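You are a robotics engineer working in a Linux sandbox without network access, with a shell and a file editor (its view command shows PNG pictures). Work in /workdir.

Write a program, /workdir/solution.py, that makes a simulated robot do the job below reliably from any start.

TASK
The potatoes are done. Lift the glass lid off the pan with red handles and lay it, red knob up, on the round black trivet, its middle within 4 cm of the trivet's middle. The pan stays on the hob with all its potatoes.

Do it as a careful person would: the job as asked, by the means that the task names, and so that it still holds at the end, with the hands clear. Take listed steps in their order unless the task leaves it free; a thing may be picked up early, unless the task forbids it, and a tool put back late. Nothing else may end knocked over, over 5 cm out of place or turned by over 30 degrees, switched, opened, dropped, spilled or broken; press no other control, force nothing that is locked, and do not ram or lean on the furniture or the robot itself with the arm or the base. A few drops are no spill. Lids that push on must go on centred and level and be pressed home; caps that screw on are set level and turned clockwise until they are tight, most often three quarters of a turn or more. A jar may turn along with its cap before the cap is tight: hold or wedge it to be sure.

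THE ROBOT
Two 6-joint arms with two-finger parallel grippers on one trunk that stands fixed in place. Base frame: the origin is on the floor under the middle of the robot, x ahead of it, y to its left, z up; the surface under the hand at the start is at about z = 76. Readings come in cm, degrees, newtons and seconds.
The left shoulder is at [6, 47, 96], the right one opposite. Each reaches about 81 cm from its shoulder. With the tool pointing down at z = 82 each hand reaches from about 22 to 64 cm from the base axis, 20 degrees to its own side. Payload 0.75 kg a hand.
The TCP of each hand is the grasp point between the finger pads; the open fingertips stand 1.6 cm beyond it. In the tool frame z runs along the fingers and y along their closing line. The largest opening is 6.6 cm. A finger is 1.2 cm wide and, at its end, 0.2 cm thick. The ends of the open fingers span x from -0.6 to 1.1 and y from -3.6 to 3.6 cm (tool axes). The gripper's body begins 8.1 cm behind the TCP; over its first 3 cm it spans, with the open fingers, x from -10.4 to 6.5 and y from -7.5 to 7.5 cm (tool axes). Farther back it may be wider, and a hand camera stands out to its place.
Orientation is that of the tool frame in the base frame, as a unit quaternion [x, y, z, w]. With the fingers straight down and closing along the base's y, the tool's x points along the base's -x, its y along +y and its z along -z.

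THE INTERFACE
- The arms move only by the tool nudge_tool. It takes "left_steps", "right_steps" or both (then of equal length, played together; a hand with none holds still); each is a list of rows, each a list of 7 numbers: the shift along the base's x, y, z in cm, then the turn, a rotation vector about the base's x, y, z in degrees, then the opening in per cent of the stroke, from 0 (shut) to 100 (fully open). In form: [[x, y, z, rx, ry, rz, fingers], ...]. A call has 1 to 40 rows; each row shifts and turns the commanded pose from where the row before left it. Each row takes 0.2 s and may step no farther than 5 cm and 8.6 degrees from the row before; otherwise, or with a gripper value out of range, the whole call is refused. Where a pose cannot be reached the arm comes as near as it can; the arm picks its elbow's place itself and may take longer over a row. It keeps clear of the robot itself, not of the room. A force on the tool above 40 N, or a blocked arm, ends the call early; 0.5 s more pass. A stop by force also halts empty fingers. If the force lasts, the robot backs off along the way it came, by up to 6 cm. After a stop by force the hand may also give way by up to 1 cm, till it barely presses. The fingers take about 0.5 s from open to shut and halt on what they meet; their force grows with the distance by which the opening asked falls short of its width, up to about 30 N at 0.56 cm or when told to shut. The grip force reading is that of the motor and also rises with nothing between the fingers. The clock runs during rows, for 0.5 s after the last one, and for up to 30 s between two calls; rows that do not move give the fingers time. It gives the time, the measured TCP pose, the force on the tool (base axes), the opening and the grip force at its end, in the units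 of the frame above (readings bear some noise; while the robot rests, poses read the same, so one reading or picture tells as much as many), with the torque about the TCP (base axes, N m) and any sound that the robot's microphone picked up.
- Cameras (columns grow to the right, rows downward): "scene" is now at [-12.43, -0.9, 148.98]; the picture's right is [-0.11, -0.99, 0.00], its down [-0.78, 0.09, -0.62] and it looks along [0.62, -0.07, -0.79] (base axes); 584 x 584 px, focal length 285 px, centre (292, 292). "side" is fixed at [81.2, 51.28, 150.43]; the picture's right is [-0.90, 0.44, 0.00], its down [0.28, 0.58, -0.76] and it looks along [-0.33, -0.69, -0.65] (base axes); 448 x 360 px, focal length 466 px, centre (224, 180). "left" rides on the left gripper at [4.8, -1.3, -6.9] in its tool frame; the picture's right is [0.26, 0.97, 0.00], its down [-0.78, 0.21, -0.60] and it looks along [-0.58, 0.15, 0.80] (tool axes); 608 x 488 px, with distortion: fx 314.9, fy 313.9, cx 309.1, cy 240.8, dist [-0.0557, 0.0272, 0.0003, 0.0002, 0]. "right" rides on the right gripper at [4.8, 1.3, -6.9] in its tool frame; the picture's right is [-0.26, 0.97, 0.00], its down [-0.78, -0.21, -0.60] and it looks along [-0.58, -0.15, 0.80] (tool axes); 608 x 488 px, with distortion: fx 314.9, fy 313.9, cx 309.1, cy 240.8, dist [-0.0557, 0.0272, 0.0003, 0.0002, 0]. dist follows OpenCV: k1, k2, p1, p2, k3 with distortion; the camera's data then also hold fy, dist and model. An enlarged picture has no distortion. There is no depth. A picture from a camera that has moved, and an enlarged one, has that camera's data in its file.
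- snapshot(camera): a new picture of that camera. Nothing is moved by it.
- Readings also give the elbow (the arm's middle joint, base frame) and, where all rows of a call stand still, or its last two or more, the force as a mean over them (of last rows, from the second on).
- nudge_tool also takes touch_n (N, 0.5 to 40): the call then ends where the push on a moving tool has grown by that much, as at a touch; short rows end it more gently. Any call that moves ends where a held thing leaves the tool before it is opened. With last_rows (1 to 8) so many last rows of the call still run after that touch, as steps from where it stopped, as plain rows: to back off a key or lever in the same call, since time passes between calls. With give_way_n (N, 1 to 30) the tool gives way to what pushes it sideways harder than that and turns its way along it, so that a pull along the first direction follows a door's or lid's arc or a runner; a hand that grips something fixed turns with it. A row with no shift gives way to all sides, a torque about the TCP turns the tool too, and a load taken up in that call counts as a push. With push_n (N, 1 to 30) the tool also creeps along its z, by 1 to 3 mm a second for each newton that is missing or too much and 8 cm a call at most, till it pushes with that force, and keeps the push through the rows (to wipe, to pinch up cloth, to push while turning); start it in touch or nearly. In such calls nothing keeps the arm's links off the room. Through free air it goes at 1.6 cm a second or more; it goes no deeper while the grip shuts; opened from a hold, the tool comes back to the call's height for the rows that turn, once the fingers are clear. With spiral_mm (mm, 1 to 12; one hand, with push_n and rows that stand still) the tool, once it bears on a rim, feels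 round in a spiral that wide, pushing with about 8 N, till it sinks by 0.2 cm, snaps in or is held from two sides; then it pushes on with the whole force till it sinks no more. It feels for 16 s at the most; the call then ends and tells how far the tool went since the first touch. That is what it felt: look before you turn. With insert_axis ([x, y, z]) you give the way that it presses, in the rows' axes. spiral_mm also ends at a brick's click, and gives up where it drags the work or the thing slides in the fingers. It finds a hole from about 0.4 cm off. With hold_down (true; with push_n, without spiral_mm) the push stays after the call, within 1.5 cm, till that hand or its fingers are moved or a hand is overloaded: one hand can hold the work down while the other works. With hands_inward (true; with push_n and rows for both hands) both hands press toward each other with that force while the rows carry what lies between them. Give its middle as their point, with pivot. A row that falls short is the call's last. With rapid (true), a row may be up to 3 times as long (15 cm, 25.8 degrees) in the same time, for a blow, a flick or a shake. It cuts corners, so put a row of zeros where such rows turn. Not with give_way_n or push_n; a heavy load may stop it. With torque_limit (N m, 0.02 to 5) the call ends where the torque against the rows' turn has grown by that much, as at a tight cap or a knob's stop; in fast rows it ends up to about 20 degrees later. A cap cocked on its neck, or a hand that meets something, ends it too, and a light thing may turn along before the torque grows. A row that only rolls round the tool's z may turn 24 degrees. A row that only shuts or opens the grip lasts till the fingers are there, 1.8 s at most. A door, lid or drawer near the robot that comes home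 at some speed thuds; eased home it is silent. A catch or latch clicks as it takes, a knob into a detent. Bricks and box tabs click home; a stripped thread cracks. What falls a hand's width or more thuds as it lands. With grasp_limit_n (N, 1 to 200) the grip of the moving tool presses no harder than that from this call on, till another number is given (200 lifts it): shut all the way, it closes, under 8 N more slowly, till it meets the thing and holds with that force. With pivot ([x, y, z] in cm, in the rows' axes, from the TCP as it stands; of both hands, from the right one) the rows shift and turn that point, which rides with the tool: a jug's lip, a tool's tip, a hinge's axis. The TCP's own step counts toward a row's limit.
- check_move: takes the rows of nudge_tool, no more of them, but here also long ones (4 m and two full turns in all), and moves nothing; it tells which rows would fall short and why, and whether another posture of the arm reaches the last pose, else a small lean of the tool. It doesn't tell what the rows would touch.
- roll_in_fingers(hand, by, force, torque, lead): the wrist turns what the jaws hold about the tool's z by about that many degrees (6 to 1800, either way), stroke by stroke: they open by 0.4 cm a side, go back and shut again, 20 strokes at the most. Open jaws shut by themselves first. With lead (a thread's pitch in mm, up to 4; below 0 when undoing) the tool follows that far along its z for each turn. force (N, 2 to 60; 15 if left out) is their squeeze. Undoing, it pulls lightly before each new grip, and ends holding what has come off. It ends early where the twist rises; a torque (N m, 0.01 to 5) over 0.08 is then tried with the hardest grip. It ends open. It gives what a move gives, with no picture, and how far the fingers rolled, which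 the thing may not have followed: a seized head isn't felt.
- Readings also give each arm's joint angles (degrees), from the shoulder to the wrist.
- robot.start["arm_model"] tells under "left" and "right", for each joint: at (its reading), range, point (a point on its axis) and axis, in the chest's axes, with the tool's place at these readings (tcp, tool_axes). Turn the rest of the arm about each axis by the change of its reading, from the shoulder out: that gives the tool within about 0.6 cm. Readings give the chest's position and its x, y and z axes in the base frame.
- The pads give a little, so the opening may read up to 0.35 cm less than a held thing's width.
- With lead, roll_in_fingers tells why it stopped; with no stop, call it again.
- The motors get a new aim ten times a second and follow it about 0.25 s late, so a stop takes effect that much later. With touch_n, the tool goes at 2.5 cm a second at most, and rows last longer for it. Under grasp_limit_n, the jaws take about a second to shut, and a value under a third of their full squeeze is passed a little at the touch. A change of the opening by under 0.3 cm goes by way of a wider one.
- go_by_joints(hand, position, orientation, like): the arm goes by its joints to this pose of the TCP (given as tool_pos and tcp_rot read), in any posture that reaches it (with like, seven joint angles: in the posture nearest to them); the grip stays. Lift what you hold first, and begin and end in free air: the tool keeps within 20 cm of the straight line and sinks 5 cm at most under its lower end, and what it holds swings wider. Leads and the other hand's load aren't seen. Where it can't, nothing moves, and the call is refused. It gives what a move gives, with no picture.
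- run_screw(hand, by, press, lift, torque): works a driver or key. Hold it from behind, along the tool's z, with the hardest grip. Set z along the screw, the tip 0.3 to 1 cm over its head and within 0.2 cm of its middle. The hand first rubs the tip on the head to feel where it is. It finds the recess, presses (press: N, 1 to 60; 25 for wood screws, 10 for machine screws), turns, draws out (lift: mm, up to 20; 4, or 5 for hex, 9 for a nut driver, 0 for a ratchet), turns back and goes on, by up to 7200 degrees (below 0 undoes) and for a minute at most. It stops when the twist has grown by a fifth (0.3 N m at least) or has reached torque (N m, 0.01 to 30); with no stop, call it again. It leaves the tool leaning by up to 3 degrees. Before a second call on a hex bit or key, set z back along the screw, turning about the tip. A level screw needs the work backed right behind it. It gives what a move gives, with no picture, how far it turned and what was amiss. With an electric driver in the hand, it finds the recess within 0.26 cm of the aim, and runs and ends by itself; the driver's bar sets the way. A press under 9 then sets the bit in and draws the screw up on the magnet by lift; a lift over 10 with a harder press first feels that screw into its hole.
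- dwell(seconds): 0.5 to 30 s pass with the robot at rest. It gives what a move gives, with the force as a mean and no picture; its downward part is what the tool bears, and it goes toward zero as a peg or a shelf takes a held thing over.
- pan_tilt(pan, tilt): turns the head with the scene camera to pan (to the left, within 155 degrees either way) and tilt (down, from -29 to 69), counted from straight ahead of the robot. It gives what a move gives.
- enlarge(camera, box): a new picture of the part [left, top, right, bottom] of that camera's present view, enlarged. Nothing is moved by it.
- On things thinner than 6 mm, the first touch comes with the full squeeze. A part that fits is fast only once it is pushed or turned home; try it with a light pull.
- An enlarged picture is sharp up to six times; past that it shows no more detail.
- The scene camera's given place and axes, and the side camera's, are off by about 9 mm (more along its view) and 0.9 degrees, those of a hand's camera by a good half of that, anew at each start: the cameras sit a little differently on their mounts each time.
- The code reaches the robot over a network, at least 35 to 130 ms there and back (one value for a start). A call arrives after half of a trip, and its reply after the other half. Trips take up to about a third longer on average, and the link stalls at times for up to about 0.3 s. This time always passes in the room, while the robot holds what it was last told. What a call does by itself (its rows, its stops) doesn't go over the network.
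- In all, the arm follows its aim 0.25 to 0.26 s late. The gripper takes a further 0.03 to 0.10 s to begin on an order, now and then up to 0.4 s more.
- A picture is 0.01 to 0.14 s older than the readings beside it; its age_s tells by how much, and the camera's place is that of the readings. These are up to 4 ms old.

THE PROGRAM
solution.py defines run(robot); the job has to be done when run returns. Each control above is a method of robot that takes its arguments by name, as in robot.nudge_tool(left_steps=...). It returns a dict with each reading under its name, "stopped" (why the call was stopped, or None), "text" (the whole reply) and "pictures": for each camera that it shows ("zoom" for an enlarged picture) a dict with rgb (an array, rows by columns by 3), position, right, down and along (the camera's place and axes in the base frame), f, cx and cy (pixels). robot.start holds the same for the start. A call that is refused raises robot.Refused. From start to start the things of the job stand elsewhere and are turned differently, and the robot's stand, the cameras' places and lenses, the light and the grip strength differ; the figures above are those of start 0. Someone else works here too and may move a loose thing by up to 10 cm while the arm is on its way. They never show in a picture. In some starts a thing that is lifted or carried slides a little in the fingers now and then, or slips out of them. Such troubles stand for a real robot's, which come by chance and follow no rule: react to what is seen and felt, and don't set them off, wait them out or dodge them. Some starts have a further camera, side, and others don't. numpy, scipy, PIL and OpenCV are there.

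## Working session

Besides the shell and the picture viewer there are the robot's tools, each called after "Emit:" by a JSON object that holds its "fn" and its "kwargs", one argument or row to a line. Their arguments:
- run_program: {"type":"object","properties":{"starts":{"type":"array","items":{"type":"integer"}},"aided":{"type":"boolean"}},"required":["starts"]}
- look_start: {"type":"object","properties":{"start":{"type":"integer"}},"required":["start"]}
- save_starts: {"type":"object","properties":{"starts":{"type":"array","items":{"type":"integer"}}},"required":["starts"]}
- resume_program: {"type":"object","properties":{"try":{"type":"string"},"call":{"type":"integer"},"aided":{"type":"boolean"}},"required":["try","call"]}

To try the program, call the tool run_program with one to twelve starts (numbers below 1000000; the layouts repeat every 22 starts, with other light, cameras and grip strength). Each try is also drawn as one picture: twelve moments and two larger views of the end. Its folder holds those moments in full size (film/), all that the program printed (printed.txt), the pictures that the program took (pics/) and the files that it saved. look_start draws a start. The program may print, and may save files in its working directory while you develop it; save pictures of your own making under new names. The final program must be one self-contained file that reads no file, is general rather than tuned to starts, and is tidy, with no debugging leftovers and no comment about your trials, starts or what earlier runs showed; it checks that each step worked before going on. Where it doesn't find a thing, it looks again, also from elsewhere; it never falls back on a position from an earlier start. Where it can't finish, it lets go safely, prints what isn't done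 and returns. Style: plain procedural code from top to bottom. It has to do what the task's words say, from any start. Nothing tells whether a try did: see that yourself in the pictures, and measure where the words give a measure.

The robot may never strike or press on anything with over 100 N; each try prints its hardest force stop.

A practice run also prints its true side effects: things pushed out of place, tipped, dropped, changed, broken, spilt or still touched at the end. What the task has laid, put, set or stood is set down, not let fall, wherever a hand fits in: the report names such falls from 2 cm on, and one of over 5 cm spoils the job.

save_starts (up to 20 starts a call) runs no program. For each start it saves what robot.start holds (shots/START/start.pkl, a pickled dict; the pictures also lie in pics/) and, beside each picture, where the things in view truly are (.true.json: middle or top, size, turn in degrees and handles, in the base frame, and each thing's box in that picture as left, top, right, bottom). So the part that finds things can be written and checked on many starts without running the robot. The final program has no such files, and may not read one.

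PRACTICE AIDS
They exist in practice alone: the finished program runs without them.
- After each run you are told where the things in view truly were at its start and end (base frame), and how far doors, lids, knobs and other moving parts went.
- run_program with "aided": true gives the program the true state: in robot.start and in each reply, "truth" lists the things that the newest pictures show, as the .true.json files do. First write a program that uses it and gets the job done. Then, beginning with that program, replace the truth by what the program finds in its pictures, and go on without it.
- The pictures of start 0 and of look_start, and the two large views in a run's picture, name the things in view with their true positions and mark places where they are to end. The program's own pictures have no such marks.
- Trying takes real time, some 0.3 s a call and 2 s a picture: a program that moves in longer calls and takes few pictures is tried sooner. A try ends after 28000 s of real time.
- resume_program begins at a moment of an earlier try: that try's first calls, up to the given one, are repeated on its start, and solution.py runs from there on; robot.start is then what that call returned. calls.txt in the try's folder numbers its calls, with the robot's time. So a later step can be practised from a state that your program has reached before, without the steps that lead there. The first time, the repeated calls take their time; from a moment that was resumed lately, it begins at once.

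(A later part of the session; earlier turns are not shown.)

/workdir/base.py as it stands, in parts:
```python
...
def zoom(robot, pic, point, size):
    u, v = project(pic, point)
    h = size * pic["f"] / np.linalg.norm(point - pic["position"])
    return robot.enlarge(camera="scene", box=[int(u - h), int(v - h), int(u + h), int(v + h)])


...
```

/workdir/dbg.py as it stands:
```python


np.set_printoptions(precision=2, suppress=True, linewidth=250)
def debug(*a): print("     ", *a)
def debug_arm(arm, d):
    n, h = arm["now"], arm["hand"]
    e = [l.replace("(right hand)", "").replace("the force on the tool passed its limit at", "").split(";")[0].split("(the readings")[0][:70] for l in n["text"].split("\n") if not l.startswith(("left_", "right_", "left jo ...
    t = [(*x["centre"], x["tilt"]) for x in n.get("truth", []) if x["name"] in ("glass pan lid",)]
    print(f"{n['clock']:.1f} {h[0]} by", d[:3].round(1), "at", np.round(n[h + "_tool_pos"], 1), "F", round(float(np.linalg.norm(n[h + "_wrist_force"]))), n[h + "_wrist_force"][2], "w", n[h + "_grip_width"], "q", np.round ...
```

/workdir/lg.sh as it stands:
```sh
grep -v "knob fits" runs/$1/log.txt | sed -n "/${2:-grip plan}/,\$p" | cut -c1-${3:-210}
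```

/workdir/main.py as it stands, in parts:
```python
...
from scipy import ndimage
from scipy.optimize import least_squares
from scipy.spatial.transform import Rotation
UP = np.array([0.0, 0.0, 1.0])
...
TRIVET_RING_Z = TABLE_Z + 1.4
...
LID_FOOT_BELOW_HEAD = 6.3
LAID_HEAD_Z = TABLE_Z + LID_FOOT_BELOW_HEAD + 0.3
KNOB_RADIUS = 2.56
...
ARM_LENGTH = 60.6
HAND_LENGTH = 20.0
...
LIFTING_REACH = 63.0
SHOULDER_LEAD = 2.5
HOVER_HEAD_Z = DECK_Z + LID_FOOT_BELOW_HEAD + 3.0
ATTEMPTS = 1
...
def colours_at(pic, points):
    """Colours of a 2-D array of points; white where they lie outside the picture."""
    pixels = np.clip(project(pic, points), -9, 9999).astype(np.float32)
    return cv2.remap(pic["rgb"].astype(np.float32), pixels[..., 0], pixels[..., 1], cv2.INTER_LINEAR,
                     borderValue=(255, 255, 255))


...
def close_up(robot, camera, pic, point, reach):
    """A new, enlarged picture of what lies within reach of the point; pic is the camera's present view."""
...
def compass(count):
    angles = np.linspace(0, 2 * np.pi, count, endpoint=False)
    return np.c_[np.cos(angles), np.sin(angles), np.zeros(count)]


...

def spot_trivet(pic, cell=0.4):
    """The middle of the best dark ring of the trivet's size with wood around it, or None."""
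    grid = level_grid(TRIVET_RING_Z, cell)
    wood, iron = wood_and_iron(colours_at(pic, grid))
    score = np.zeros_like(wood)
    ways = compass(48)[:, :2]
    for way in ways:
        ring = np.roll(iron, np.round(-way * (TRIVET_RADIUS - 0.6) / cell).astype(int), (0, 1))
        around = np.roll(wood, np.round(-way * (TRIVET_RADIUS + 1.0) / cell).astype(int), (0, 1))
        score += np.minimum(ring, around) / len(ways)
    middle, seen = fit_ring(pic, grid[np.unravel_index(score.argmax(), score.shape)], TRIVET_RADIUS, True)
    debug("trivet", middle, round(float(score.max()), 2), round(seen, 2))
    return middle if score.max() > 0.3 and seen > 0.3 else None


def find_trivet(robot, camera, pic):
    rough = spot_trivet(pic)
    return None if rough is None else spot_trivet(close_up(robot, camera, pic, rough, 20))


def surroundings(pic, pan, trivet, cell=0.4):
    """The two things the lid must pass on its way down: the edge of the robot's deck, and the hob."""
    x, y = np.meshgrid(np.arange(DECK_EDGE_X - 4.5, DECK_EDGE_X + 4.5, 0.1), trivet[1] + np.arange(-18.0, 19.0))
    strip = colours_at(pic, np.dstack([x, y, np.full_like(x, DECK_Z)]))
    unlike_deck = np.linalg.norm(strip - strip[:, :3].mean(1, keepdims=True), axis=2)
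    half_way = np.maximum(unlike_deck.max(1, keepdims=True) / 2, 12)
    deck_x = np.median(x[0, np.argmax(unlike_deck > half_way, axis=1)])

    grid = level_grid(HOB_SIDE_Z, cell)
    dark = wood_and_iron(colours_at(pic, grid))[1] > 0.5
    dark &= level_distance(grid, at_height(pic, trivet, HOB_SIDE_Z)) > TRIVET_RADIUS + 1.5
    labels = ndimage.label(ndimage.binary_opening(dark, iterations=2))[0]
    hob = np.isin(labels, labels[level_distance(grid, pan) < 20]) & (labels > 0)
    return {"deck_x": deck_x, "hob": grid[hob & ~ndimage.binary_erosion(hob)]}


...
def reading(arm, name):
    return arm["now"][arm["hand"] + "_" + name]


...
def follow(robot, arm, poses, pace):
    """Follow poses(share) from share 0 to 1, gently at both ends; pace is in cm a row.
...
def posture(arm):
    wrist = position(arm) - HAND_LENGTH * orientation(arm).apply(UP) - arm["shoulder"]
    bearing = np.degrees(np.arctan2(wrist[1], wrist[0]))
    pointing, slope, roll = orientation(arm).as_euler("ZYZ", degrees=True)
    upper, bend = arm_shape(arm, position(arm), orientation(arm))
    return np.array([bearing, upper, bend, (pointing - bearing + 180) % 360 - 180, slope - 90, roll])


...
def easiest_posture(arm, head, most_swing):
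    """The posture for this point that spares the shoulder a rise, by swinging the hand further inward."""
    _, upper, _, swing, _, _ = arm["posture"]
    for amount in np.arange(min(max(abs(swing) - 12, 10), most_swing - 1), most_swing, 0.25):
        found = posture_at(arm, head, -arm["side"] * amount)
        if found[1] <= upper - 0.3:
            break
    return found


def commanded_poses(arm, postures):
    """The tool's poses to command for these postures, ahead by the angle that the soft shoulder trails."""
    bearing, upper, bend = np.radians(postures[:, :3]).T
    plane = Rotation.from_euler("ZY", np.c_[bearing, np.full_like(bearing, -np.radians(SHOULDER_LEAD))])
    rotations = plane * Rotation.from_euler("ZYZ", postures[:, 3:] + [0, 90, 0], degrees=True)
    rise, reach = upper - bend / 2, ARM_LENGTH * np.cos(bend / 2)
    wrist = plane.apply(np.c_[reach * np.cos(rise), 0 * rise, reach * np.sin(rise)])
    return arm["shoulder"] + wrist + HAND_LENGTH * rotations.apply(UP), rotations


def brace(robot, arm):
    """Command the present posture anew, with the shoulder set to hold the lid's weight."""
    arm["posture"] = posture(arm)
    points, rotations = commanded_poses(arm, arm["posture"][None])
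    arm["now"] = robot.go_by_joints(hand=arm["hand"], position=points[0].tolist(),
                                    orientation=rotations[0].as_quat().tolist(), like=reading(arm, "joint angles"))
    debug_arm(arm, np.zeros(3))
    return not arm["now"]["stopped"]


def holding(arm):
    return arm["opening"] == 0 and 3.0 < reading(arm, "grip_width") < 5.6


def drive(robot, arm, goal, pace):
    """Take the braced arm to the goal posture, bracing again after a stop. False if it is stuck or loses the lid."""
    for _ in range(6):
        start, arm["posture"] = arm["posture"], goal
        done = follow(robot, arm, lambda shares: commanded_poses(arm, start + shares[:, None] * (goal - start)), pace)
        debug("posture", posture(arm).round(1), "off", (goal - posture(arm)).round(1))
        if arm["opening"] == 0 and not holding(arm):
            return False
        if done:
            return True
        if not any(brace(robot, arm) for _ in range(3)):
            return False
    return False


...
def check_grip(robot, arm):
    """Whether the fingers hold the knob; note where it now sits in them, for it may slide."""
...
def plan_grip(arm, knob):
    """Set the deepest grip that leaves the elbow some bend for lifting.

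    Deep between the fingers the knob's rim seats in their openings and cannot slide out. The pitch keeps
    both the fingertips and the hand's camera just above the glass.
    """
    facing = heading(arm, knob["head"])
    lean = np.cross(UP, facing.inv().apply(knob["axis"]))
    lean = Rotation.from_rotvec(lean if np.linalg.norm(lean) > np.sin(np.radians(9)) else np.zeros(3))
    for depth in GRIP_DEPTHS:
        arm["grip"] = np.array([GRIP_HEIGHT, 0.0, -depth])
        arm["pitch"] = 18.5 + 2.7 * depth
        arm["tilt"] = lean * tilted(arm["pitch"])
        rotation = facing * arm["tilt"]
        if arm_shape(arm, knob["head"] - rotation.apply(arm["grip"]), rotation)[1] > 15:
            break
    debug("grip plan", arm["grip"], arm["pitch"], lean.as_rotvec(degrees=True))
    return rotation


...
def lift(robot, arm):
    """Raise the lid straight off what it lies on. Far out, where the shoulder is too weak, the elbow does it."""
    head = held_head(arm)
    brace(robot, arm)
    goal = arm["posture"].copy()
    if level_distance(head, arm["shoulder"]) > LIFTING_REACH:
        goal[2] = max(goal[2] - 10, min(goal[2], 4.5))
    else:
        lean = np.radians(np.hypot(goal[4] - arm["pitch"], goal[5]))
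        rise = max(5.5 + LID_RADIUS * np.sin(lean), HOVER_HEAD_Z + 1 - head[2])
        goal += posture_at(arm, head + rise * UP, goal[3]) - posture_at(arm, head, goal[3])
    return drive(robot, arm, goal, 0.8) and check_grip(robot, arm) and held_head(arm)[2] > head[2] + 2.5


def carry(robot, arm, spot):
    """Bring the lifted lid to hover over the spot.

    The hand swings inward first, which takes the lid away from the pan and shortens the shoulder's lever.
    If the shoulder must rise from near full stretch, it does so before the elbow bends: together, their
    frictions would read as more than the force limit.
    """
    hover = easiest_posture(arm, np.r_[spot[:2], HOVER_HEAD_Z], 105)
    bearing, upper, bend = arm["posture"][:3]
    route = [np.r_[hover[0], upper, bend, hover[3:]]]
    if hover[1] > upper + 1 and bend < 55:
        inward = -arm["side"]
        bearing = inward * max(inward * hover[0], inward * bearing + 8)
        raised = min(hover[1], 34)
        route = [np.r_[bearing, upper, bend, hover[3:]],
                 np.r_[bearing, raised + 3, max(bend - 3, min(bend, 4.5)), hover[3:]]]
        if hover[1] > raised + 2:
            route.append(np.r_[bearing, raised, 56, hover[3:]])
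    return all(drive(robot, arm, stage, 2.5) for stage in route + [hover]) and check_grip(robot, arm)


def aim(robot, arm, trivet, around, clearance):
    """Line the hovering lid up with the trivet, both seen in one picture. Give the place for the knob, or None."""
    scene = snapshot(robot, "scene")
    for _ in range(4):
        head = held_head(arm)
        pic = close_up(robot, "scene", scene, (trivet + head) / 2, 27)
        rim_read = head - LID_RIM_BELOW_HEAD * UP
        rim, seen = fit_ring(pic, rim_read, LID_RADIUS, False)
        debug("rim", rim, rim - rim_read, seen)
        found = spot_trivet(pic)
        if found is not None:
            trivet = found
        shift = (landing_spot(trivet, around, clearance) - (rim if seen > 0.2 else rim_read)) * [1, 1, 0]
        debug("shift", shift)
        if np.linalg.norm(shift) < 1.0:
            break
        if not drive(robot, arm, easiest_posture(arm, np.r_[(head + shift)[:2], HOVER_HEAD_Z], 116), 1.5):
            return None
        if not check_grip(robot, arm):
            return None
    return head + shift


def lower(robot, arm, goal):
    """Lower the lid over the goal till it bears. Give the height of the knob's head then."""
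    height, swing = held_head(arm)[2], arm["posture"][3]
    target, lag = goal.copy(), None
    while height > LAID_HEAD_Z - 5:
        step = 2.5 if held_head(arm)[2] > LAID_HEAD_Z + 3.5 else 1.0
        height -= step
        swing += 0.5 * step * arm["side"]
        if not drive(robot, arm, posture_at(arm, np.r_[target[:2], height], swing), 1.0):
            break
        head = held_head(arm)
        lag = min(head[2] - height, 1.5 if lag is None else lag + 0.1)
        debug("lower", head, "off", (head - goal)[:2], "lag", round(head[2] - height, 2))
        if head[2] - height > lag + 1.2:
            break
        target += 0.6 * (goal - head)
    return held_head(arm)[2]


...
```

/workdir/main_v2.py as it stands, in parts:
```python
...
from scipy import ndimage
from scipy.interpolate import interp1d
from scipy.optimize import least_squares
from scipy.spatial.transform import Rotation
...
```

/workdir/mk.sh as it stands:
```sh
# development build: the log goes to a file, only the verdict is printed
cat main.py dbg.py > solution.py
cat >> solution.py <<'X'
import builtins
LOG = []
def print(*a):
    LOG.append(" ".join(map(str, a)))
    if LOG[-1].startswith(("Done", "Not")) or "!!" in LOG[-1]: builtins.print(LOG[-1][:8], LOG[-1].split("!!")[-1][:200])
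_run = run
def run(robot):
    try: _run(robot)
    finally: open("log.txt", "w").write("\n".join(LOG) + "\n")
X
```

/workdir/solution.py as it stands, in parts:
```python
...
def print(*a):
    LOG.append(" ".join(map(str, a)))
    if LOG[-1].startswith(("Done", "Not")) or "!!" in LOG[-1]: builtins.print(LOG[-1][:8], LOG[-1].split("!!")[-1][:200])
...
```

```bash
cd /workdir; sh lg.sh 023_start4 "in tool" 150 | sed -n '10,52p'
```

```text
      in tool [-0.53  0.12  2.21] [-0.9   0.07 -0.43]
29.9 r by [ 1.7  1.5 -0.7] at [74.4 -8.6 95.6] F 27 4.9 w 6.58 q [ 27  66  26  29  20 -31] (74.7, -9.7, 93.0, 0)  
      in tool [-0.56  0.05 -0.35] [-0.91  0.06 -0.41]
31.9 r by [0. 0. 0.] at [74.4 -8.5 95.6] F 23 5.6 w 4.71 q [ 27  66  26  30  20 -32] (74.8, -9.7, 93.0, 0)  
32.7 r by [0. 0. 0.] at [74.3 -8.6 95.6] F 15 -2.3 w 4.71 q [ 27  66  26  28  21 -31] (74.7, -9.7, 93.0, 0)  
36.0 r by [-0.5 -0.2  5.3] at [ 74.   -8.7 100.9] F 14 -2.6 w 4.71 q [ 27  66  16  20  30 -21] (74.1, -9.9, 98.3, 0)  
      posture [26.9 14.4  6.7 10.5 19.5 -0.2] off [ 0.  -1.  -1.5 -0.3 -0.5 -0. ]
      in tool [-0.58 -0.04 -0.29] [-0.92  0.06 -0.39]
      spot offset [0. 0. 0.] room 1.3161607132530833
42.0 r by [-33.7   7.9  -1. ] at [40.7 -0.9 99.9] F 10 -3.6 w 4.71 q [ 35  72   5  73 108 -80] (41.3, -2.0, 98.4, 4)  
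      posture [ 34.7  13.2   5.8 104.7  20.1   1.4] off [ 0.2  0.2 -0.6  0.1 -1.  -1.4]
43.6 r by [-8.8 -6.1 22.7] at [40.2 -1.2 99.2] F 7 -4.4 w 4.71 q [ 35  72   7  74 110 -76] (40.6, -2.5, 97.7, 7) !! ['stopped in row 6 (right hand): t
      posture [ 34.7  11.4   5.  107.   18.3   8.1] off [ 0.2 25.6 -0.5 -2.3  0.8 -8.1]
44.6 r by [0. 0. 0.] at [40.3 -1.2 98.3] F 9 -9.3 w 4.69 q [ 35  72   9  73 109 -77] (40.7, -2.6, 96.8, 7)  
46.4 r by [-8.7 -5.7 24.4] at [39.9 -1.5 99.3] F 1 -0.6 w 4.68 q [ 35  70  10  74 110 -73] (40.1, -3.0, 97.3, 12) !! ['stopped in row 7 (right hand): 
      posture [ 34.8  10.1   2.2 108.5  18.   13. ] off [  0.2  26.9   2.3  -3.8   1.  -13. ]
47.3 r by [0. 0. 0.] at [40.  -1.6 98.9] F 10 -8.2 w 4.72 q [ 35  72   8  74 111 -72] (40.3, -3.1, 97.4, 11)  
49.1 r by [-8.4 -5.4 24.3] at [39.8 -1.7 99.4] F 2 -1.7 w 4.72 q [ 35  69  12  74 111 -71] (39.7, -3.4, 97.4, 16) !! ['stopped in row 7 (right hand): 
      posture [ 34.8   9.8   1.4 109.1  17.9  16.8] off [  0.2  27.2   3.1  -4.4   1.1 -16.8]
50.0 r by [0. 0. 0.] at [39.8 -1.7 98.8] F 6 -6.1 w 4.71 q [ 35  70  12  74 111 -70] (40.0, -3.4, 97.4, 14)  
51.8 r by [-8.3 -5.2 24.2] at [ 39.5  -1.9 100.6] F 7 -0.9 w 4.71 q [ 35  67  15  74 111 -69] (39.6, -3.6, 98.3, 18) !! ['stopped in row 7 (right hand
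      posture [ 34.7  12.2   4.2 109.6  17.3  19.2] off [  0.2  24.8   0.3  -4.8   1.8 -19.2]
52.6 r by [0. 0. 0.] at [39.6 -1.9 99.6] F 9 -8.8 w 4.71 q [ 35  67  16  74 111 -69] (39.7, -3.6, 98.1, 17)  
54.2 r by [-7.9 -5.  23. ] at [ 39.4  -2.  100. ] F 4 -0.8 w 4.71 q [ 35  66  17  74 111 -68] (39.6, -3.7, 98.6, 18) !! ['stopped in row 5 (right hand
      posture [ 34.7  12.9   6.6 110.1  17.5  21.4] off [  0.2  24.1  -2.1  -5.3   1.6 -21.4]
55.0 r by [0. 0. 0.] at [39.5 -2.  99. ] F 11 -9.3 w 4.71 q [ 35  66  19  73 111 -69] (39.7, -3.8, 97.6, 19)  
56.8 r by [-7.9 -4.9 23.6] at [ 39.2  -2.2 101.4] F 14 -4.4 w 4.71 q [ 35  65  17  75 112 -66] (39.3, -3.9, 99.9, 18) !! ['stopped in row 7 (right han
      posture [ 34.8  14.3   7.1 110.3  17.1  22. ] off [  0.1  22.7  -2.6  -5.5   1.9 -22. ]
57.6 r by [0. 0. 0.] at [ 39.2  -2.2 101.3] F 12 -6.9 w 4.71 q [ 35  65  17  74 112 -66] (39.4, -4.0, 99.9, 18)  
60.8 r by [ 0.3  0.2 -2.6] at [39.5 -2.2 97.3] F 32 -4.4 w 4.71 q [ 35  63  27  69 109 -92] (40.3, -3.2, 95.9, 4) !! ['stopped in row 13 (right hand):
      posture [ 34.8  15.5  15.6 109.9  19.6   4.7] off [ 0.   1.8  1.2 -0.9 -0.6 -4.7]
61.6 r by [0. 0. 0.] at [39.6 -2.3 96.7] F 28 -5.5 w 4.71 q [ 35  64  27  68 109 -92] (40.3, -3.3, 95.2, 4)  
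62.9 r by [-0.2  0.1  1.4] at [39.5 -2.3 96.4] F 3 -1.7 w 4.71 q [ 35  64  28  68 108 -96] (40.4, -3.2, 95.0, 3) !! ['stopped in row 3 (right hand): t
      posture [ 34.8  15.4  16.9 110.1  20.1   3.3] off [ 0.   1.9 -0.1 -1.1 -1.1 -3.3]
63.6 r by [0. 0. 0.] at [39.6 -2.4 96.2] F 7 -5.9 w 4.71 q [ 35  64  28  68 108 -95] (40.4, -3.3, 94.8, 2)  
65.0 r by [-0.2  0.2  2.3] at [39.4 -2.3 96.5] F 16 -12.5 w 4.71 q [ 35  63  29  69 108 -96] (40.3, -3.2, 95.1, 4)  
      posture [ 34.7  15.9  17.9 110.1  19.6   3. ] off [ 0.1  1.4 -1.2 -1.1 -0.5 -3. ]
      lower [39.54 -2.27 97.15] off [ 0.06 -0.22] lag -2.23
66.5 r by [ 0.1  0.2 -2.5] at [39.5 -2.2 96.4] F 35 -4.2 w 4.71 q [ 35  63  30  68 108 -97] (40.4, -3.1, 95.0, 3) !! ['stopped in row 5 (right hand): 
      posture [ 34.8  16.1  18.4 109.7  19.8   2.4] off [ 0.   2.4  5.6 -1.9 -0.8 -2.4]
67.3 r by [0. 0. 0.] at [39.5 -2.3 95.9] F 25 -4.9 w 4.71 q [ 35  63  30  67 108 -97] (40.4, -3.2, 94.5, 3)  
68.9 r by [-0.1  0.3 -0.2] at [39.4 -2.3 94.4] F 29 -3.5 w 4.71 q [ 35  63  33  67 106 -99] (40.3, -3.2, 93.0, 3) !! ['stopped in row 6 (right hand): 
      posture [ 34.8  16.3  22.5 109.6  20.1   3.9] off [ 0.   2.3  1.6 -1.8 -1.  -3.9]
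```

```bash
cd /workdir; ls runs/023_start0/pics | grep -v json | tail -14 | tr '\n' ' '; python3 - <<'X'
import cv2, numpy as np, glob
fs=sorted(glob.glob('runs/023_start0/pics/*zoom.png')); print(fs)
ims=[cv2.resize(cv2.imread(f),(450,450)) for f in fs[2:5]]
cv2.imwrite('m.png',np.hstack(ims))
X
```

```text
026_right.png 039_right.png 040_scene.png 041_zoom.png 043_right.png 044_zoom.png 055_right.png 063_scene.png 064_zoom.png 066_scene.png 068_scene.png 069_side.png 071_left.png 073_zoom.png ['runs/023_start0/pics/006_zoom.png', 'runs/023_start0/pics/007_zoom.png', 'runs/023_start0/pics/041_zoom.png', 'runs/023_start0/pics/044_zoom.png', 'runs/023_start0/pics/064_zoom.png', 'runs/023_start0/pics/073_zoom.png']
```

View /workdir/m.png

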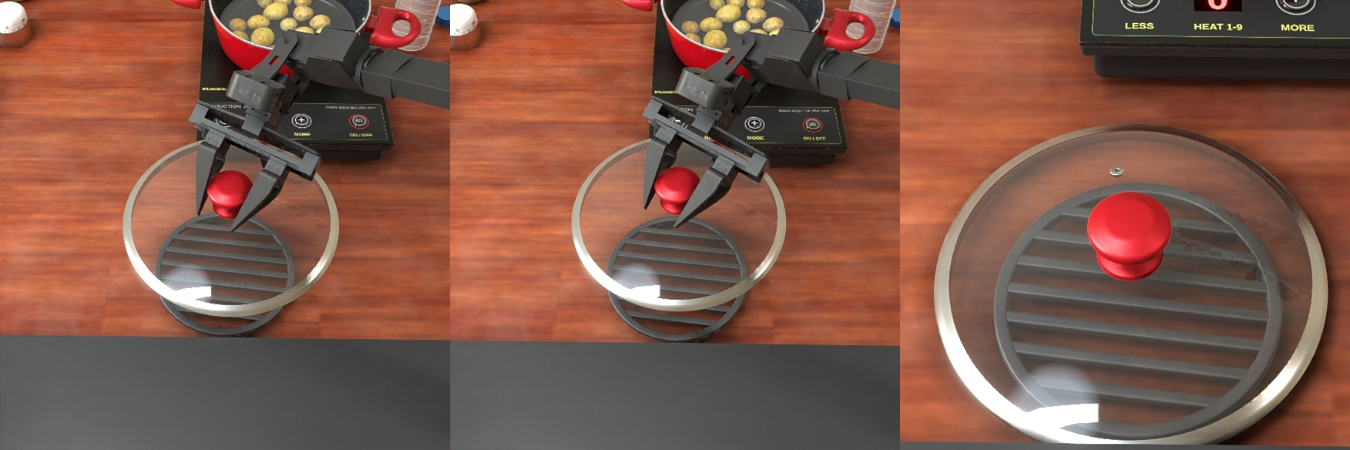

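View /workdir/runs/023_start0/film.png

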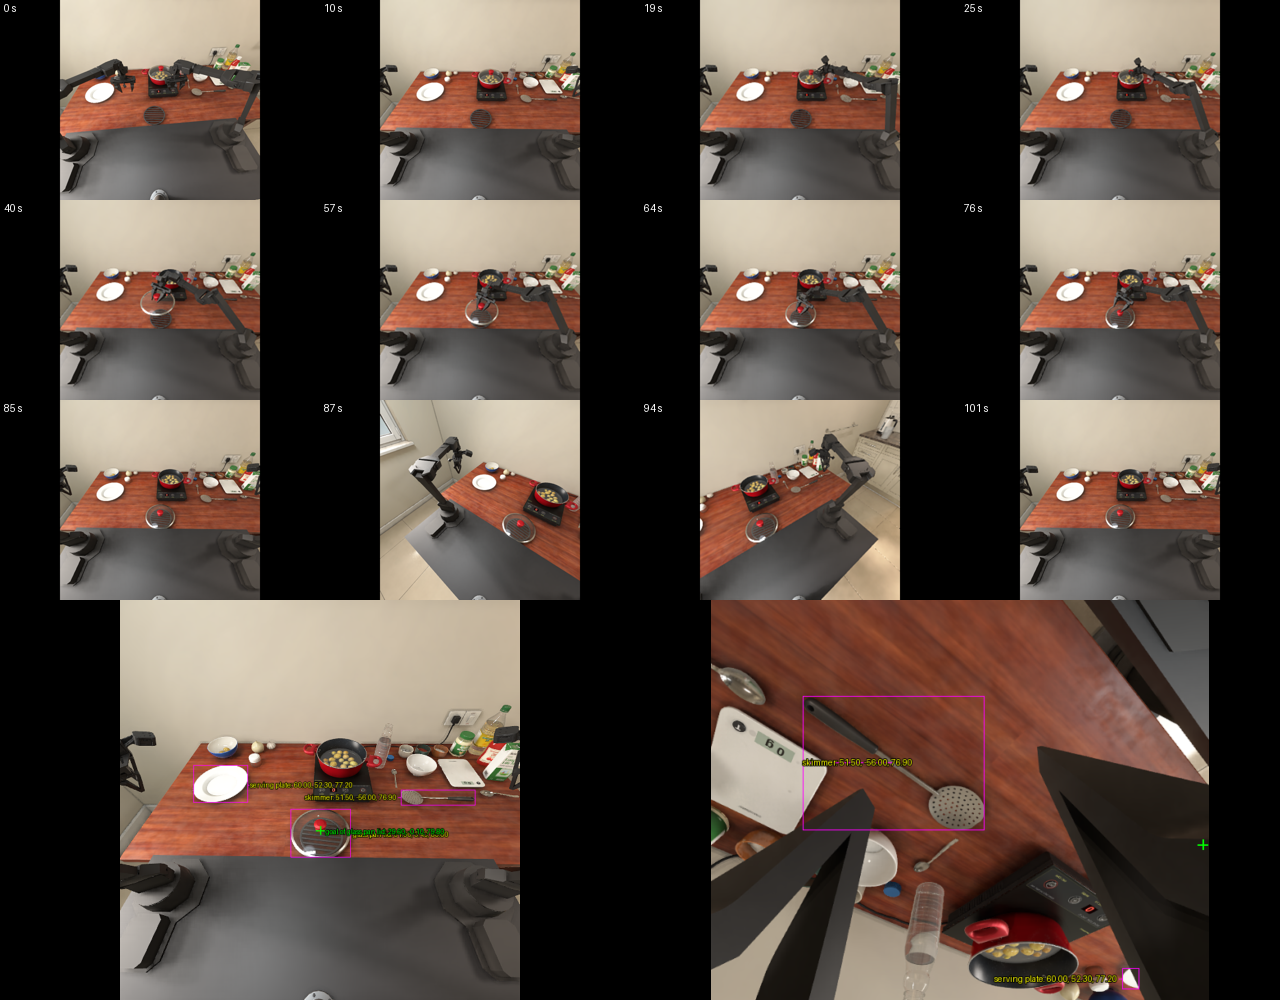

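```bash
cd /workdir; python3 - <<'X'
s=open('main.py').read()
def between(a,b,new):
    global s
    i=s.index(a); j=s.index(b,i) if b else len(s)
    s=s[:i]+new+s[j:]
def rep(a,b):
    global s
    assert s.count(a)==1,(a,s.count(a))
    s=s.replace(a,b)
rep('SHOULDER_LEAD = 2.5\n','SINKING_LEAD, HOLDING_LEAD, RISING_LEAD = 0.9, 2.5, 3.8\nLEAST_BEND = 8.5\n')
rep('from scipy.optimize','from scipy.interpolate import interp1d\nfrom scipy.optimize')
between('def commanded_poses(','def holding(','''def commanded_poses(arm, postures):
    """The tool's poses to command for rows of a posture and a lead: the angle by which the soft shoulder trails."""
    bearing, upper, bend, _, _, _, lead = np.radians(postures).T
    plane = Rotation.from_euler("ZY", np.c_[bearing, -lead])
    rotations = plane * Rotation.from_euler("ZYZ", postures[:, 3:6] + [0, 90, 0], degrees=True)
    rise, reach = upper - bend / 2, ARM_LENGTH * np.cos(bend / 2)
    wrist = plane.apply(np.c_[reach * np.cos(rise), 0 * rise, reach * np.sin(rise)])
    return arm["shoulder"] + wrist + HAND_LENGTH * rotations.apply(UP), rotations


def brace(robot, arm):
    """Command the present posture anew, with the shoulder set to hold the lid's weight."""
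    arm["posture"], arm["lead"] = posture(arm), HOLDING_LEAD
    points, rotations = commanded_poses(arm, np.r_[arm["posture"], arm["lead"]][None])
    arm["now"] = robot.go_by_joints(hand=arm["hand"], position=points[0].tolist(),
                                    orientation=rotations[0].as_quat().tolist(), like=reading(arm, "joint angles"))
    debug_arm(arm, np.zeros(3))
    return not arm["now"]["stopped"]


''')
rep('''        start, arm["posture"] = arm["posture"], goal
        done = follow(robot, arm, lambda shares: commanded_poses(arm, start + shares[:, None] * (goal - start)), pace)
''','''        start, lead = arm["posture"], arm["lead"]
        if abs(goal[1] - start[1]) > 0.2:
            arm["lead"] = RISING_LEAD if goal[1] > start[1] else SINKING_LEAD
        arm["posture"] = goal
        path = interp1d([0, 0.2, 1], np.c_[[start, start, goal], [lead, arm["lead"], arm["lead"]]], axis=0)
        done = follow(robot, arm, lambda shares: commanded_poses(arm, path(np.clip(shares, 0, 1))), pace)
''')
rep('min(max(abs(swing) - 12, 10), most_swing - 1)','np.clip(abs(swing) - 6, 10, most_swing - 1)')
rep('upper - 0.3:','upper - 0.5:')
rep('rotation)[1] > 15:','rotation)[1] > LEAST_BEND + 8:')
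rep('min(goal[2], 4.5))','min(goal[2] - 7, LEAST_BEND), 4.0)')
between('    hover = easiest_posture(arm, np.r_[spot','def aim(','''    hover = easiest_posture(arm, np.r_[spot[:2], HOVER_HEAD_Z], 117)
    bearing, upper, bend = arm["posture"][:3]
    inward, level = -arm["side"], hover[4:]
    route = [(np.r_[hover[0], upper, bend, hover[3:]], 2.5)]
    if hover[1] > upper and bend < 55:
        bearing = inward * max(inward * hover[0], inward * bearing + 8)
        raised = max(min(hover[1], 34), upper)
        route = [(np.r_[bearing, upper, LEAST_BEND, 120 * inward, level], 2.5),
                 (np.r_[bearing, raised + 1.5, LEAST_BEND, np.interp(raised, [20, 34], [118, 111]) * inward, level], 0.9)]
        if hover[1] > raised:
            route.append((np.r_[bearing, raised, 2 * raised - 11, hover[3:]], 2.5))
    route.append((hover, 1.6))
    return all(drive(robot, arm, *stage) for stage in route) and check_grip(robot, arm)


''')
rep('HOVER_HEAD_Z], 116)','HOVER_HEAD_Z], 123)')
rep('''        lag = min(head[2] - height, 1.5 if lag is None else lag + 0.1)''','''        lag = min(head[2] - height, 0.5 if lag is None else lag + 0.1)''')
rep('lag + 1.2:','lag + 0.75:')
rep('LID_FOOT_BELOW_HEAD + 0.3','LID_FOOT_BELOW_HEAD + 0.5')
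open('main.py','w').write(s)
X
cat > t4.py <<'X'
import sys, json, glob
exec(open('main.py').read()); debug=lambda *a: None
np.set_printoptions(precision=2, suppress=True, linewidth=200)
def load(p):
    d=json.load(open(p[:-4]+'.json')); d['rgb']=cv2.imread(p)[...,::-1].copy()
    for k in ('position','right','down','along'): d[k]=np.array(d[k],float)
    return d
if __name__=='__main__':
  for p in ('runs/023_start0/pics/007_zoom.png','runs/023_start0/pics/064_zoom.png'):
    pic=load(p); c=np.array([28.6,-0.67,77.4])
    pts=c+compass(8)[:,None]*np.array([8.5,8.8,9.4,9.8,10.3])[:,None]
    col=colours_at(pic,pts); r,g,b=np.moveaxis(col,-1,0)
    print(np.c_[(r-b)/(r+8),g/(r+1),g])
X
python3 t4.py
```

```text
[[  0.02   0.1    0.59   0.59   0.58   0.97   0.91   0.53   0.54   0.54  73.29  66.59  80.47  88.19  89.42]
 [ -0.     0.11   0.6    0.59   0.57   0.99   0.89   0.53   0.54   0.56  76.34  72.7   88.3   90.71  98.25]
 [  0.     0.02   0.6    0.59   0.58   0.98   0.96   0.51   0.53   0.54  80.22  88.22  71.97  77.68  84.29]
 [ -0.01  -0.     0.57   0.56   0.57   0.99   0.99   0.55   0.57   0.57  81.12 116.16  80.39  88.88  94.82]
 [  0.04   0.02   0.    -0.01   0.     0.96   0.98   0.99   1.     1.    79.44  86.99  72.    72.06  72.36]
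 [  0.06   0.11   0.63   0.63   0.6    0.96   0.92   0.47   0.51   0.51  80.    73.62  29.53  40.62  54.19]
 [  0.07   0.09   0.58   0.57   0.56   0.96   0.94   0.52   0.54   0.54  75.75  71.19  52.98  63.23  68.84]
 [  0.02   0.05   0.61   0.6    0.6    0.99   0.96   0.49   0.51   0.5   71.68  65.88  57.08  65.52  64.91]]
[[  0.18   0.07   0.42   0.45   0.45   0.83   0.98   0.66   0.65   0.65 111.86  99.52  99.72 107.62 109.83]
 [  0.04   0.05   0.42   0.42   0.4    0.99   0.98   0.67   0.67   0.69 111.18 109.47 108.7  111.4  111.88]
 [  0.02   0.03   0.33   0.33   0.34   0.99   0.99   0.73   0.73   0.72 107.05 108.5   86.63  87.38  90.69]
 [ -0.08  -0.07  -0.01  -0.01   0.     1.04   1.03   0.97   0.98   1.   173.11 196.2  163.91 185.09 254.84]
 [  0.05   0.08  -0.     0.     0.     0.97   0.94   0.99   1.     1.   101.25  83.25  78.6  255.   255.  ]
 [  0.09   0.11   0.17   0.15   0.23   0.95   0.93   0.93   0.93   0.9   94.81  75.41 145.5  179.84 109.65]
 [  0.09   0.12   0.36   0.39   0.4    0.95   0.94   0.73   0.7    0.68  95.38  92.54  71.52  75.89  78.03]
 [  0.04   0.08   0.44   0.42   0.44   0.98   0.96   0.64   0.67   0.65 107.41  85.44  69.04  85.38  81.  ]]
```

```bash
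cd /workdir; python3 - <<'X'
s=open('main.py').read()
def between(a,b,new):
    global s
    i=s.index(a); j=s.index(b,i) if b else len(s)
    s=s[:i]+new+s[j:]
def rep(a,b):
    global s
    assert s.count(a)==1,(a,s.count(a))
    s=s.replace(a,b)
rep('def spot_trivet(pic, cell=0.4):','def spot_trivet(pic, least_seen=0.33, cell=0.4):')
rep('and seen > 0.3 else','and seen > least_seen else')
between('def find_trivet(','def surroundings(','''def find_trivet(robot, camera, pic, knob):
    """Enlarge the likeliest place of the trivet, and the lid's place if the lid is low enough to cover it."""
    places = [spot_trivet(pic, 0.15)]
    if knob and knob["head"][2] < LAID_HEAD_Z + 4:
        places.append(np.r_[knob["head"][:2], TRIVET_RING_Z])
    for place in places:
        trivet = None if place is None else spot_trivet(close_up(robot, camera, pic, place, 20))
        if trivet is not None:
            return trivet
    return None


''')
rep('find_trivet(robot, camera, pic)\n','find_trivet(robot, camera, pic, knob)\n')
open('main.py','w').write(s)
X
sh mk.sh; python3 - <<'X'
exec(open('/workdir/t4.py').read().split("if __name__")[0]); debug=print
spot_trivet(load('runs/023_start0/pics/064_zoom.png'))
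X
```

```text
trivet [28.8  -0.73 77.4 ] 0.58 0.49
```

Emit:
{"fn": "run_program", "kwargs": {
  "starts": [4,2],
  "aided": true
}}

```text
start 4: the program ran to its end; ended at 89 s after 49 calls; force stops 1, the hardest at 40 N; side effects: none; picture: runs/024_start4/film.png
truly, at the start (base frame, cm): glass pan lid middle [74.7, -9.7, 93.0], turned -90.0 degrees; trivet middle [32.5, -10.6, 76.9], turned -3.0 degrees; less heat key middle [56.5, 0.0, 82.2], slid to -0.0 (shut 0.0, open 0.2); hob power key middle [56.3, -19.3, 82.2], slid to -0.0 (shut 0.0, open 0.2); skimmer middle [56.5, -56.0, 76.9], turned 88.0 degrees; more heat key middle [56.4, -11.0, 82.2], slid to -0.0 (shut 0.0, open 0.2); teaspoon middle [70.5, -39.0, 76.7], turned -6.0 degrees; right table drawer middle [44.9, -60.0, 66.1], slid to 0.0 (shut 0.0, open 32.0); sauce bowl middle [76.0, -52.5, 79.4], turned -90.0 degrees; clear water bottle middle [82.2, -32.2, 88.1], turned -90.0 degrees; induction hob middle [70.0, -9.9, 79.1], turned -90.0 degrees; two-handled pan middle [74.8, -9.7, 86.2], turned -107.0 degrees
truly, at the end (base frame, cm): glass pan lid middle [33.0, -10.9, 79.7], turned 13.0 degrees; trivet middle [32.5, -10.6, 76.9], turned -3.0 degrees; skimmer middle [56.5, -56.0, 76.9], turned 88.0 degrees; right table drawer middle [44.9, -60.0, 66.1], slid to 0.0 (shut 0.0, open 32.0); serving plate middle [65.0, 59.1, 77.2], turned -90.0 degrees
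truly, parts that move: less heat key slides from 0 (shut) to 2 (open) mm: -0 at the start, -0 to -0 on the way, -0 at the end; hob power key slides from 0 (shut) to 2 (open) mm: -0 at the start, -0 to -0 on the way, -0 at the end; more heat key slides from 0 (shut) to 2 (open) mm: -0 at the start, -0 to -0 on the way, -0 at the end; right table drawer slides from 0 (shut) to 320 (open) mm: 0 at the start, 0 to 0 on the way, 0 at the end
43.9 r b  ['stopped in row 12 :  40 N ']
Done: th Done: the lid lies on the trivet.

start 2: the program ran to its end; ended at 72 s after 43 calls; force stops 4, the hardest at 40 N; side effects: none; picture: runs/024_start2/film.png
truly, at the start (base frame, cm): glass pan lid middle [69.7, -4.7, 93.0], turned -90.0 degrees; trivet middle [31.7, -16.7, 76.9], turned -48.0 degrees; more heat key middle [51.4, -6.0, 82.2], slid to -0.0 (shut 0.0, open 0.2); less heat key middle [51.5, 5.0, 82.2], slid to -0.0 (shut 0.0, open 0.2); hob power key middle [51.3, -14.3, 82.2], slid to -0.0 (shut 0.0, open 0.2); skimmer middle [51.5, -51.0, 76.9], turned 88.0 degrees; induction hob middle [65.0, -4.9, 79.1], turned -90.0 degrees; two-handled pan middle [69.8, -4.7, 86.2], turned -107.0 degrees; teaspoon middle [65.5, -34.0, 76.7], turned -6.0 degrees; sauce bowl middle [71.0, -47.5, 79.4], turned -90.0 degrees
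truly, at the end (base frame, cm): glass pan lid middle [69.7, -4.7, 93.0], turned -92.0 degrees; trivet middle [31.7, -16.7, 76.9], turned -48.0 degrees; skimmer middle [51.5, -51.0, 76.9], turned 88.0 degrees; serving plate middle [60.0, 54.3, 77.2], turned -90.0 degrees; spoon middle [54.0, -82.5, 76.9], turned 86.0 degrees
truly, parts that move: more heat key slides from 0 (shut) to 2 (open) mm: -0 at the start, -0 to -0 on the way, -0 at the end; less heat key slides from 0 (shut) to 2 (open) mm: -0 at the start, -0 to -0 on the way, -0 at the end; hob power key slides from 0 (shut) to 2 (open) mm: -0 at the start, -0 to -0 on the way, -0 at the end
42.0 r b  ['stopped in row 12 :  40 N ']
44.2 r b  ['stopped in row 5 :  40 N ']
46.4 r b  ['stopped in row 5 :  40 N ']
48.9 r b  ['stopped in row 6 :  40 N ']
Not done Not done: the lid does not lie on the trivet.
```

```bash
cd /workdir; sh lg.sh 024_start4 "spot offset" 150 | sed -n '1,14p;28,44p'; echo; sh lg.sh 024_start2 "grip plan" 150 | sed -n '7,36p'
```

```text
      spot offset [0. 0. 0.] room 1.3183808370388093
41.0 r by [-36.3   3.7  -1.8] at [38.1 -4.9 97. ] F 26 -10.6 w 4.72 q [ 35  67  21  70 119 -96] (39.0, -5.9, 95.6, 5)  
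      posture [ 34.7  11.5   8.8 120.3  18.9   2. ] off [ 0.2  1.4 -0.3 -0.3  0.2 -2. ]
43.9 r by [-6.5 -2.9 22.9] at [ 37.7  -4.8 100.7] F 9 -1.3 w 4.72 q [ 35  64  20  72 120 -91] (38.5, -5.9, 99.2, 5) !! ['stopped in row 12 :  40 N ']
      posture [ 34.8  15.2   8.8 119.2  19.1   2.5] off [ 0.1 20.3 -0.3 -8.2 -0.1 -2.5]
44.7 r by [0. 0. 0.] at [ 37.8  -4.9 100.2] F 11 -7.9 w 4.72 q [ 35  64  21  71 120 -91] (38.6, -6.0, 98.7, 4)  
51.5 r by [-6.2 -2.9 20.8] at [ 32.8  -7.  120.5] F 17 -5.5 w 4.71 q [ 35  43  21  80 117 -69] (33.5, -8.2, 118.7, 4)  
      posture [ 34.9  36.2  10.  111.2  20.    0.7] off [ 0.  -0.7 -1.5 -0.2 -0.9 -0.7]
60.0 r by [  1.6   0.2 -28.5] at [33.6 -7.2 96. ] F 11 -2.5 w 4.71 q [  35   46   64   62  107 -117] (34.6, -7.7, 94.7, 5)  
61.5 r by [  1.6   0.2 -28.5] at [32.8 -7.9 93.7] F 11 -3.8 w 4.71 q [  35   46   68   60  105 -122] (33.9, -8.2, 92.5, 5)  
      posture [ 34.9  33.3  57.2 117.3  19.2   1.5] off [ 0.   0.7 -0.2 -0.6 -0.2 -1.5]
63.7 r by [-0.6 -2.6 -0.5] at [ 32.  -10.4  92.1] F 26 -11.1 w 4.71 q [  33   42   79   59  101 -129] (33.2, -10.6, 90.8, 6)  
      posture [ 32.7  36.9  67.6 117.2  19.6   0.2] off [-0.2 -0.1  0.4 -0.4 -0.6 -0.2]
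      in tool [-0.52 -0.02 -0.56] [-0.91  0.05 -0.42]
70.4 r by [ 0.1  0.  -1. ] at [ 31.4 -10.8  83.6] F 1 0.5 w 4.71 q [  32   49   85   60   92 -138] (32.6, -10.9, 82.3, 5)  
      posture [ 32.   30.2  73.8 113.3  19.8   0.3] off [-0.1 -0.3  0.  -0.8 -0.8 -0.3]
      lower [ 31.65 -10.99  84.26] off [-0.05 -0.02] lag 0.0
71.6 r by [ 0.  0. -1.] at [ 31.4 -10.8  82.6] F 3 0.3 w 4.71 q [  32   50   85   60   91 -139] (32.7, -10.8, 81.3, 5)  
      posture [ 31.9  29.   73.8 112.8  19.7   0.2] off [-0.1 -0.2  0.1 -0.8 -0.7 -0.2]
      lower [ 31.71 -10.95  83.26] off [0.01 0.03] lag 0.01
72.7 r by [ 0. -0. -1.] at [ 31.4 -10.7  81.8] F 2 1.2 w 4.71 q [  32   51   85   61   90 -140] (32.8, -10.8, 80.5, 4)  
      posture [ 31.8  28.2  74.1 112.   19.9   0.1] off [-0.2 -0.6 -0.  -0.5 -0.9 -0.1]
      lower [ 31.75 -10.9   82.44] off [0.05 0.07] lag 0.18
73.9 r by [-0. -0. -1.] at [ 31.6 -10.7  81.2] F 7 6.5 w 4.7 q [  32   52   86   62   89 -139] (33.0, -11.0, 79.9, 2)  
      posture [ 31.5  27.4  74.2 111.4  19.3   1.5] off [ 0.  -0.9  0.  -0.4 -0.3 -1.5]
      lower [ 31.88 -10.9   81.89] off [0.18 0.08] lag 0.64
75.1 r by [-0.1 -0.  -1. ] at [ 31.6 -10.6  80.9] F 16 15.2 w 4.76 q [  32   52   86   62   89 -140] (33.0, -10.9, 79.7, 1)  
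      posture [ 31.5  26.7  74.3 110.7  18.5   0.9] off [ 0.  -1.3  0.2 -0.2  0.5 -0.9]
      lower [ 31.86 -10.78  81.6 ] off [0.16 0.19] lag 1.34
      in tool [-0.59 -0.01 -0.66] [-0.94  0.02 -0.35]
76.9 r by [0. 0. 0.] at [ 31.6 -10.5  80.7] F 13 12.6 w 6.61 q [  32   52   86   62   88 -141] (33.0, -10.9, 79.7, 1)  

      grip plan [-0.4  0.  -1. ] 21.199999999999996 [0. 0. 0.]
28.5 r by [ 2.5  2.1 -1.7] at [68.8 -4.6 96. ] F 26 5.0 w 6.61 q [ 31  55  46  47  16 -50] (69.7, -4.7, 93.0, 0)  
      in tool [-0.19 -0.22  1.35] [-0.91 -0.01 -0.41]
32.9 r by [ 1.7  1.3 -1. ] at [70.6 -3.3 94.8] F 31 3.6 w 6.61 q [ 32  65  28  27  22 -29] (69.7, -4.7, 93.0, 0)  
      in tool [-0.36 -0.23 -1.31] [-0.91 -0.02 -0.41]
35.0 r by [0. 0. 0.] at [70.6 -3.3 94.8] F 7 3.5 w 4.55 q [ 32  65  28  27  22 -29] (69.7, -4.6, 93.0, 0)  
35.8 r by [0. 0. 0.] at [70.6 -3.3 94.8] F 4 -3.2 w 4.55 q [ 32  65  28  26  22 -28] (69.6, -4.6, 93.0, 0)  
38.7 r by [-0.3 -0.2  4.5] at [70.5 -3.5 96.9] F 12 -9.7 w 4.55 q [ 32  67  18  19  31 -20] (69.5, -4.6, 95.2, 0)  
      posture [31.5 12.4  7.6 10.7 24.2  0.3] off [ 0.1  2.   0.9 -0.4 -2.5 -0.1]
      in tool [-0.47 -0.03 -1.3 ] [-0.9  -0.01 -0.43]
42.0 r by [ 0.2 -0.  -3.1] at [70.5 -3.6 94.9] F 1 0.2 w 4.55 q [ 32  65  26  22  25 -24] (69.6, -4.8, 93.2, 1) !! ['stopped in row 12 :  40 N ']
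      posture [31.6 14.5 15.8 10.  23.7  0.2] off [ 0.3  1.2  4.7 -0.9 -2.5 -0.2]
42.8 r by [0. 0. 0.] at [70.5 -3.7 94.9] F 21 -5.1 w 4.55 q [ 32  65  26  22  25 -24] (69.6, -4.8, 93.2, 1)  
44.2 r by [-0.   0.1  1.3] at [70.5 -3.7 94.9] F 9 -1.6 w 4.55 q [ 32  64  27  22  24 -25] (69.6, -4.8, 93.2, 1) !! ['stopped in row 5 :  40 N ']
      posture [31.6 14.7 16.3  9.9 23.6  0. ] off [ 0.2  0.9  4.2 -0.8 -2.4 -0. ]
45.0 r by [0. 0. 0.] at [70.5 -3.7 94.9] F 21 -4.7 w 4.55 q [ 32  64  27  22  24 -25] (69.6, -4.8, 93.2, 1)  
46.4 r by [-0.   0.2  1.3] at [70.5 -3.7 94.9] F 5 -1.3 w 4.55 q [ 32  64  27  22  24 -25] (69.6, -4.8, 93.1, 1) !! ['stopped in row 5 :  40 N ']
      posture [31.5 14.8 16.3 10.  23.7  0. ] off [ 0.3  0.9  4.2 -0.9 -2.5 -0. ]
47.2 r by [0. 0. 0.] at [70.5 -3.7 94.9] F 22 -3.7 w 4.55 q [ 32  64  27  23  24 -25] (69.6, -4.8, 93.1, 1)  
48.9 r by [0.  0.2 1.3] at [70.4 -3.6 94.8] F 20 -2.3 w 4.55 q [ 32  64  28  23  24 -26] (69.5, -4.8, 93.0, 0) !! ['stopped in row 6 :  40 N ']
      posture [31.6 15.  16.9 10.1 23.6  0.1] off [ 0.3  0.7  3.5 -1.  -2.4 -0.1]
49.7 r by [0. 0. 0.] at [70.4 -3.7 94.8] F 22 -3.9 w 4.55 q [ 32  64  28  24  24 -26] (69.5, -4.8, 93.0, 0)  
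51.9 r by [0.  0.1 1.4] at [70.5 -3.6 94.8] F 39 -8.7 w 4.55 q [ 32  63  31  27  19 -29] (69.6, -4.8, 93.0, 0)  
      posture [31.7 16.2 20.7  9.3 21.4  0.1] off [ 0.1 -0.5 -0.3 -0.2 -0.2 -0.1]
      lower [69.74 -4.32 95.7 ] off [-0.03 -0.12] lag 0.37
54.3 r by [ 0.1  0.1 -6.4] at [70.7 -3.4 94.8] F 14 13.3 w 4.55 q [ 32  63  32  29  16 -31] (69.7, -4.7, 93.0, 0)  
      posture [32.  16.  21.6  8.  19.1  0.1] off [ 0.1 -1.8  0.6 -0.1  2.1 -0.1]
      lower [69.94 -4.13 95.68] off [0.17 0.07] lag 2.85
      in tool [-0.33 -0.05 -1.3 ] [-0.93 -0.03 -0.35]
56.5 r by [0. 0. 0.] at [70.8 -3.4 94.7] F 15 12.9 w 6.6 q [ 32  63  32  28  16 -30] (69.7, -4.7, 93.0, 0)  
```

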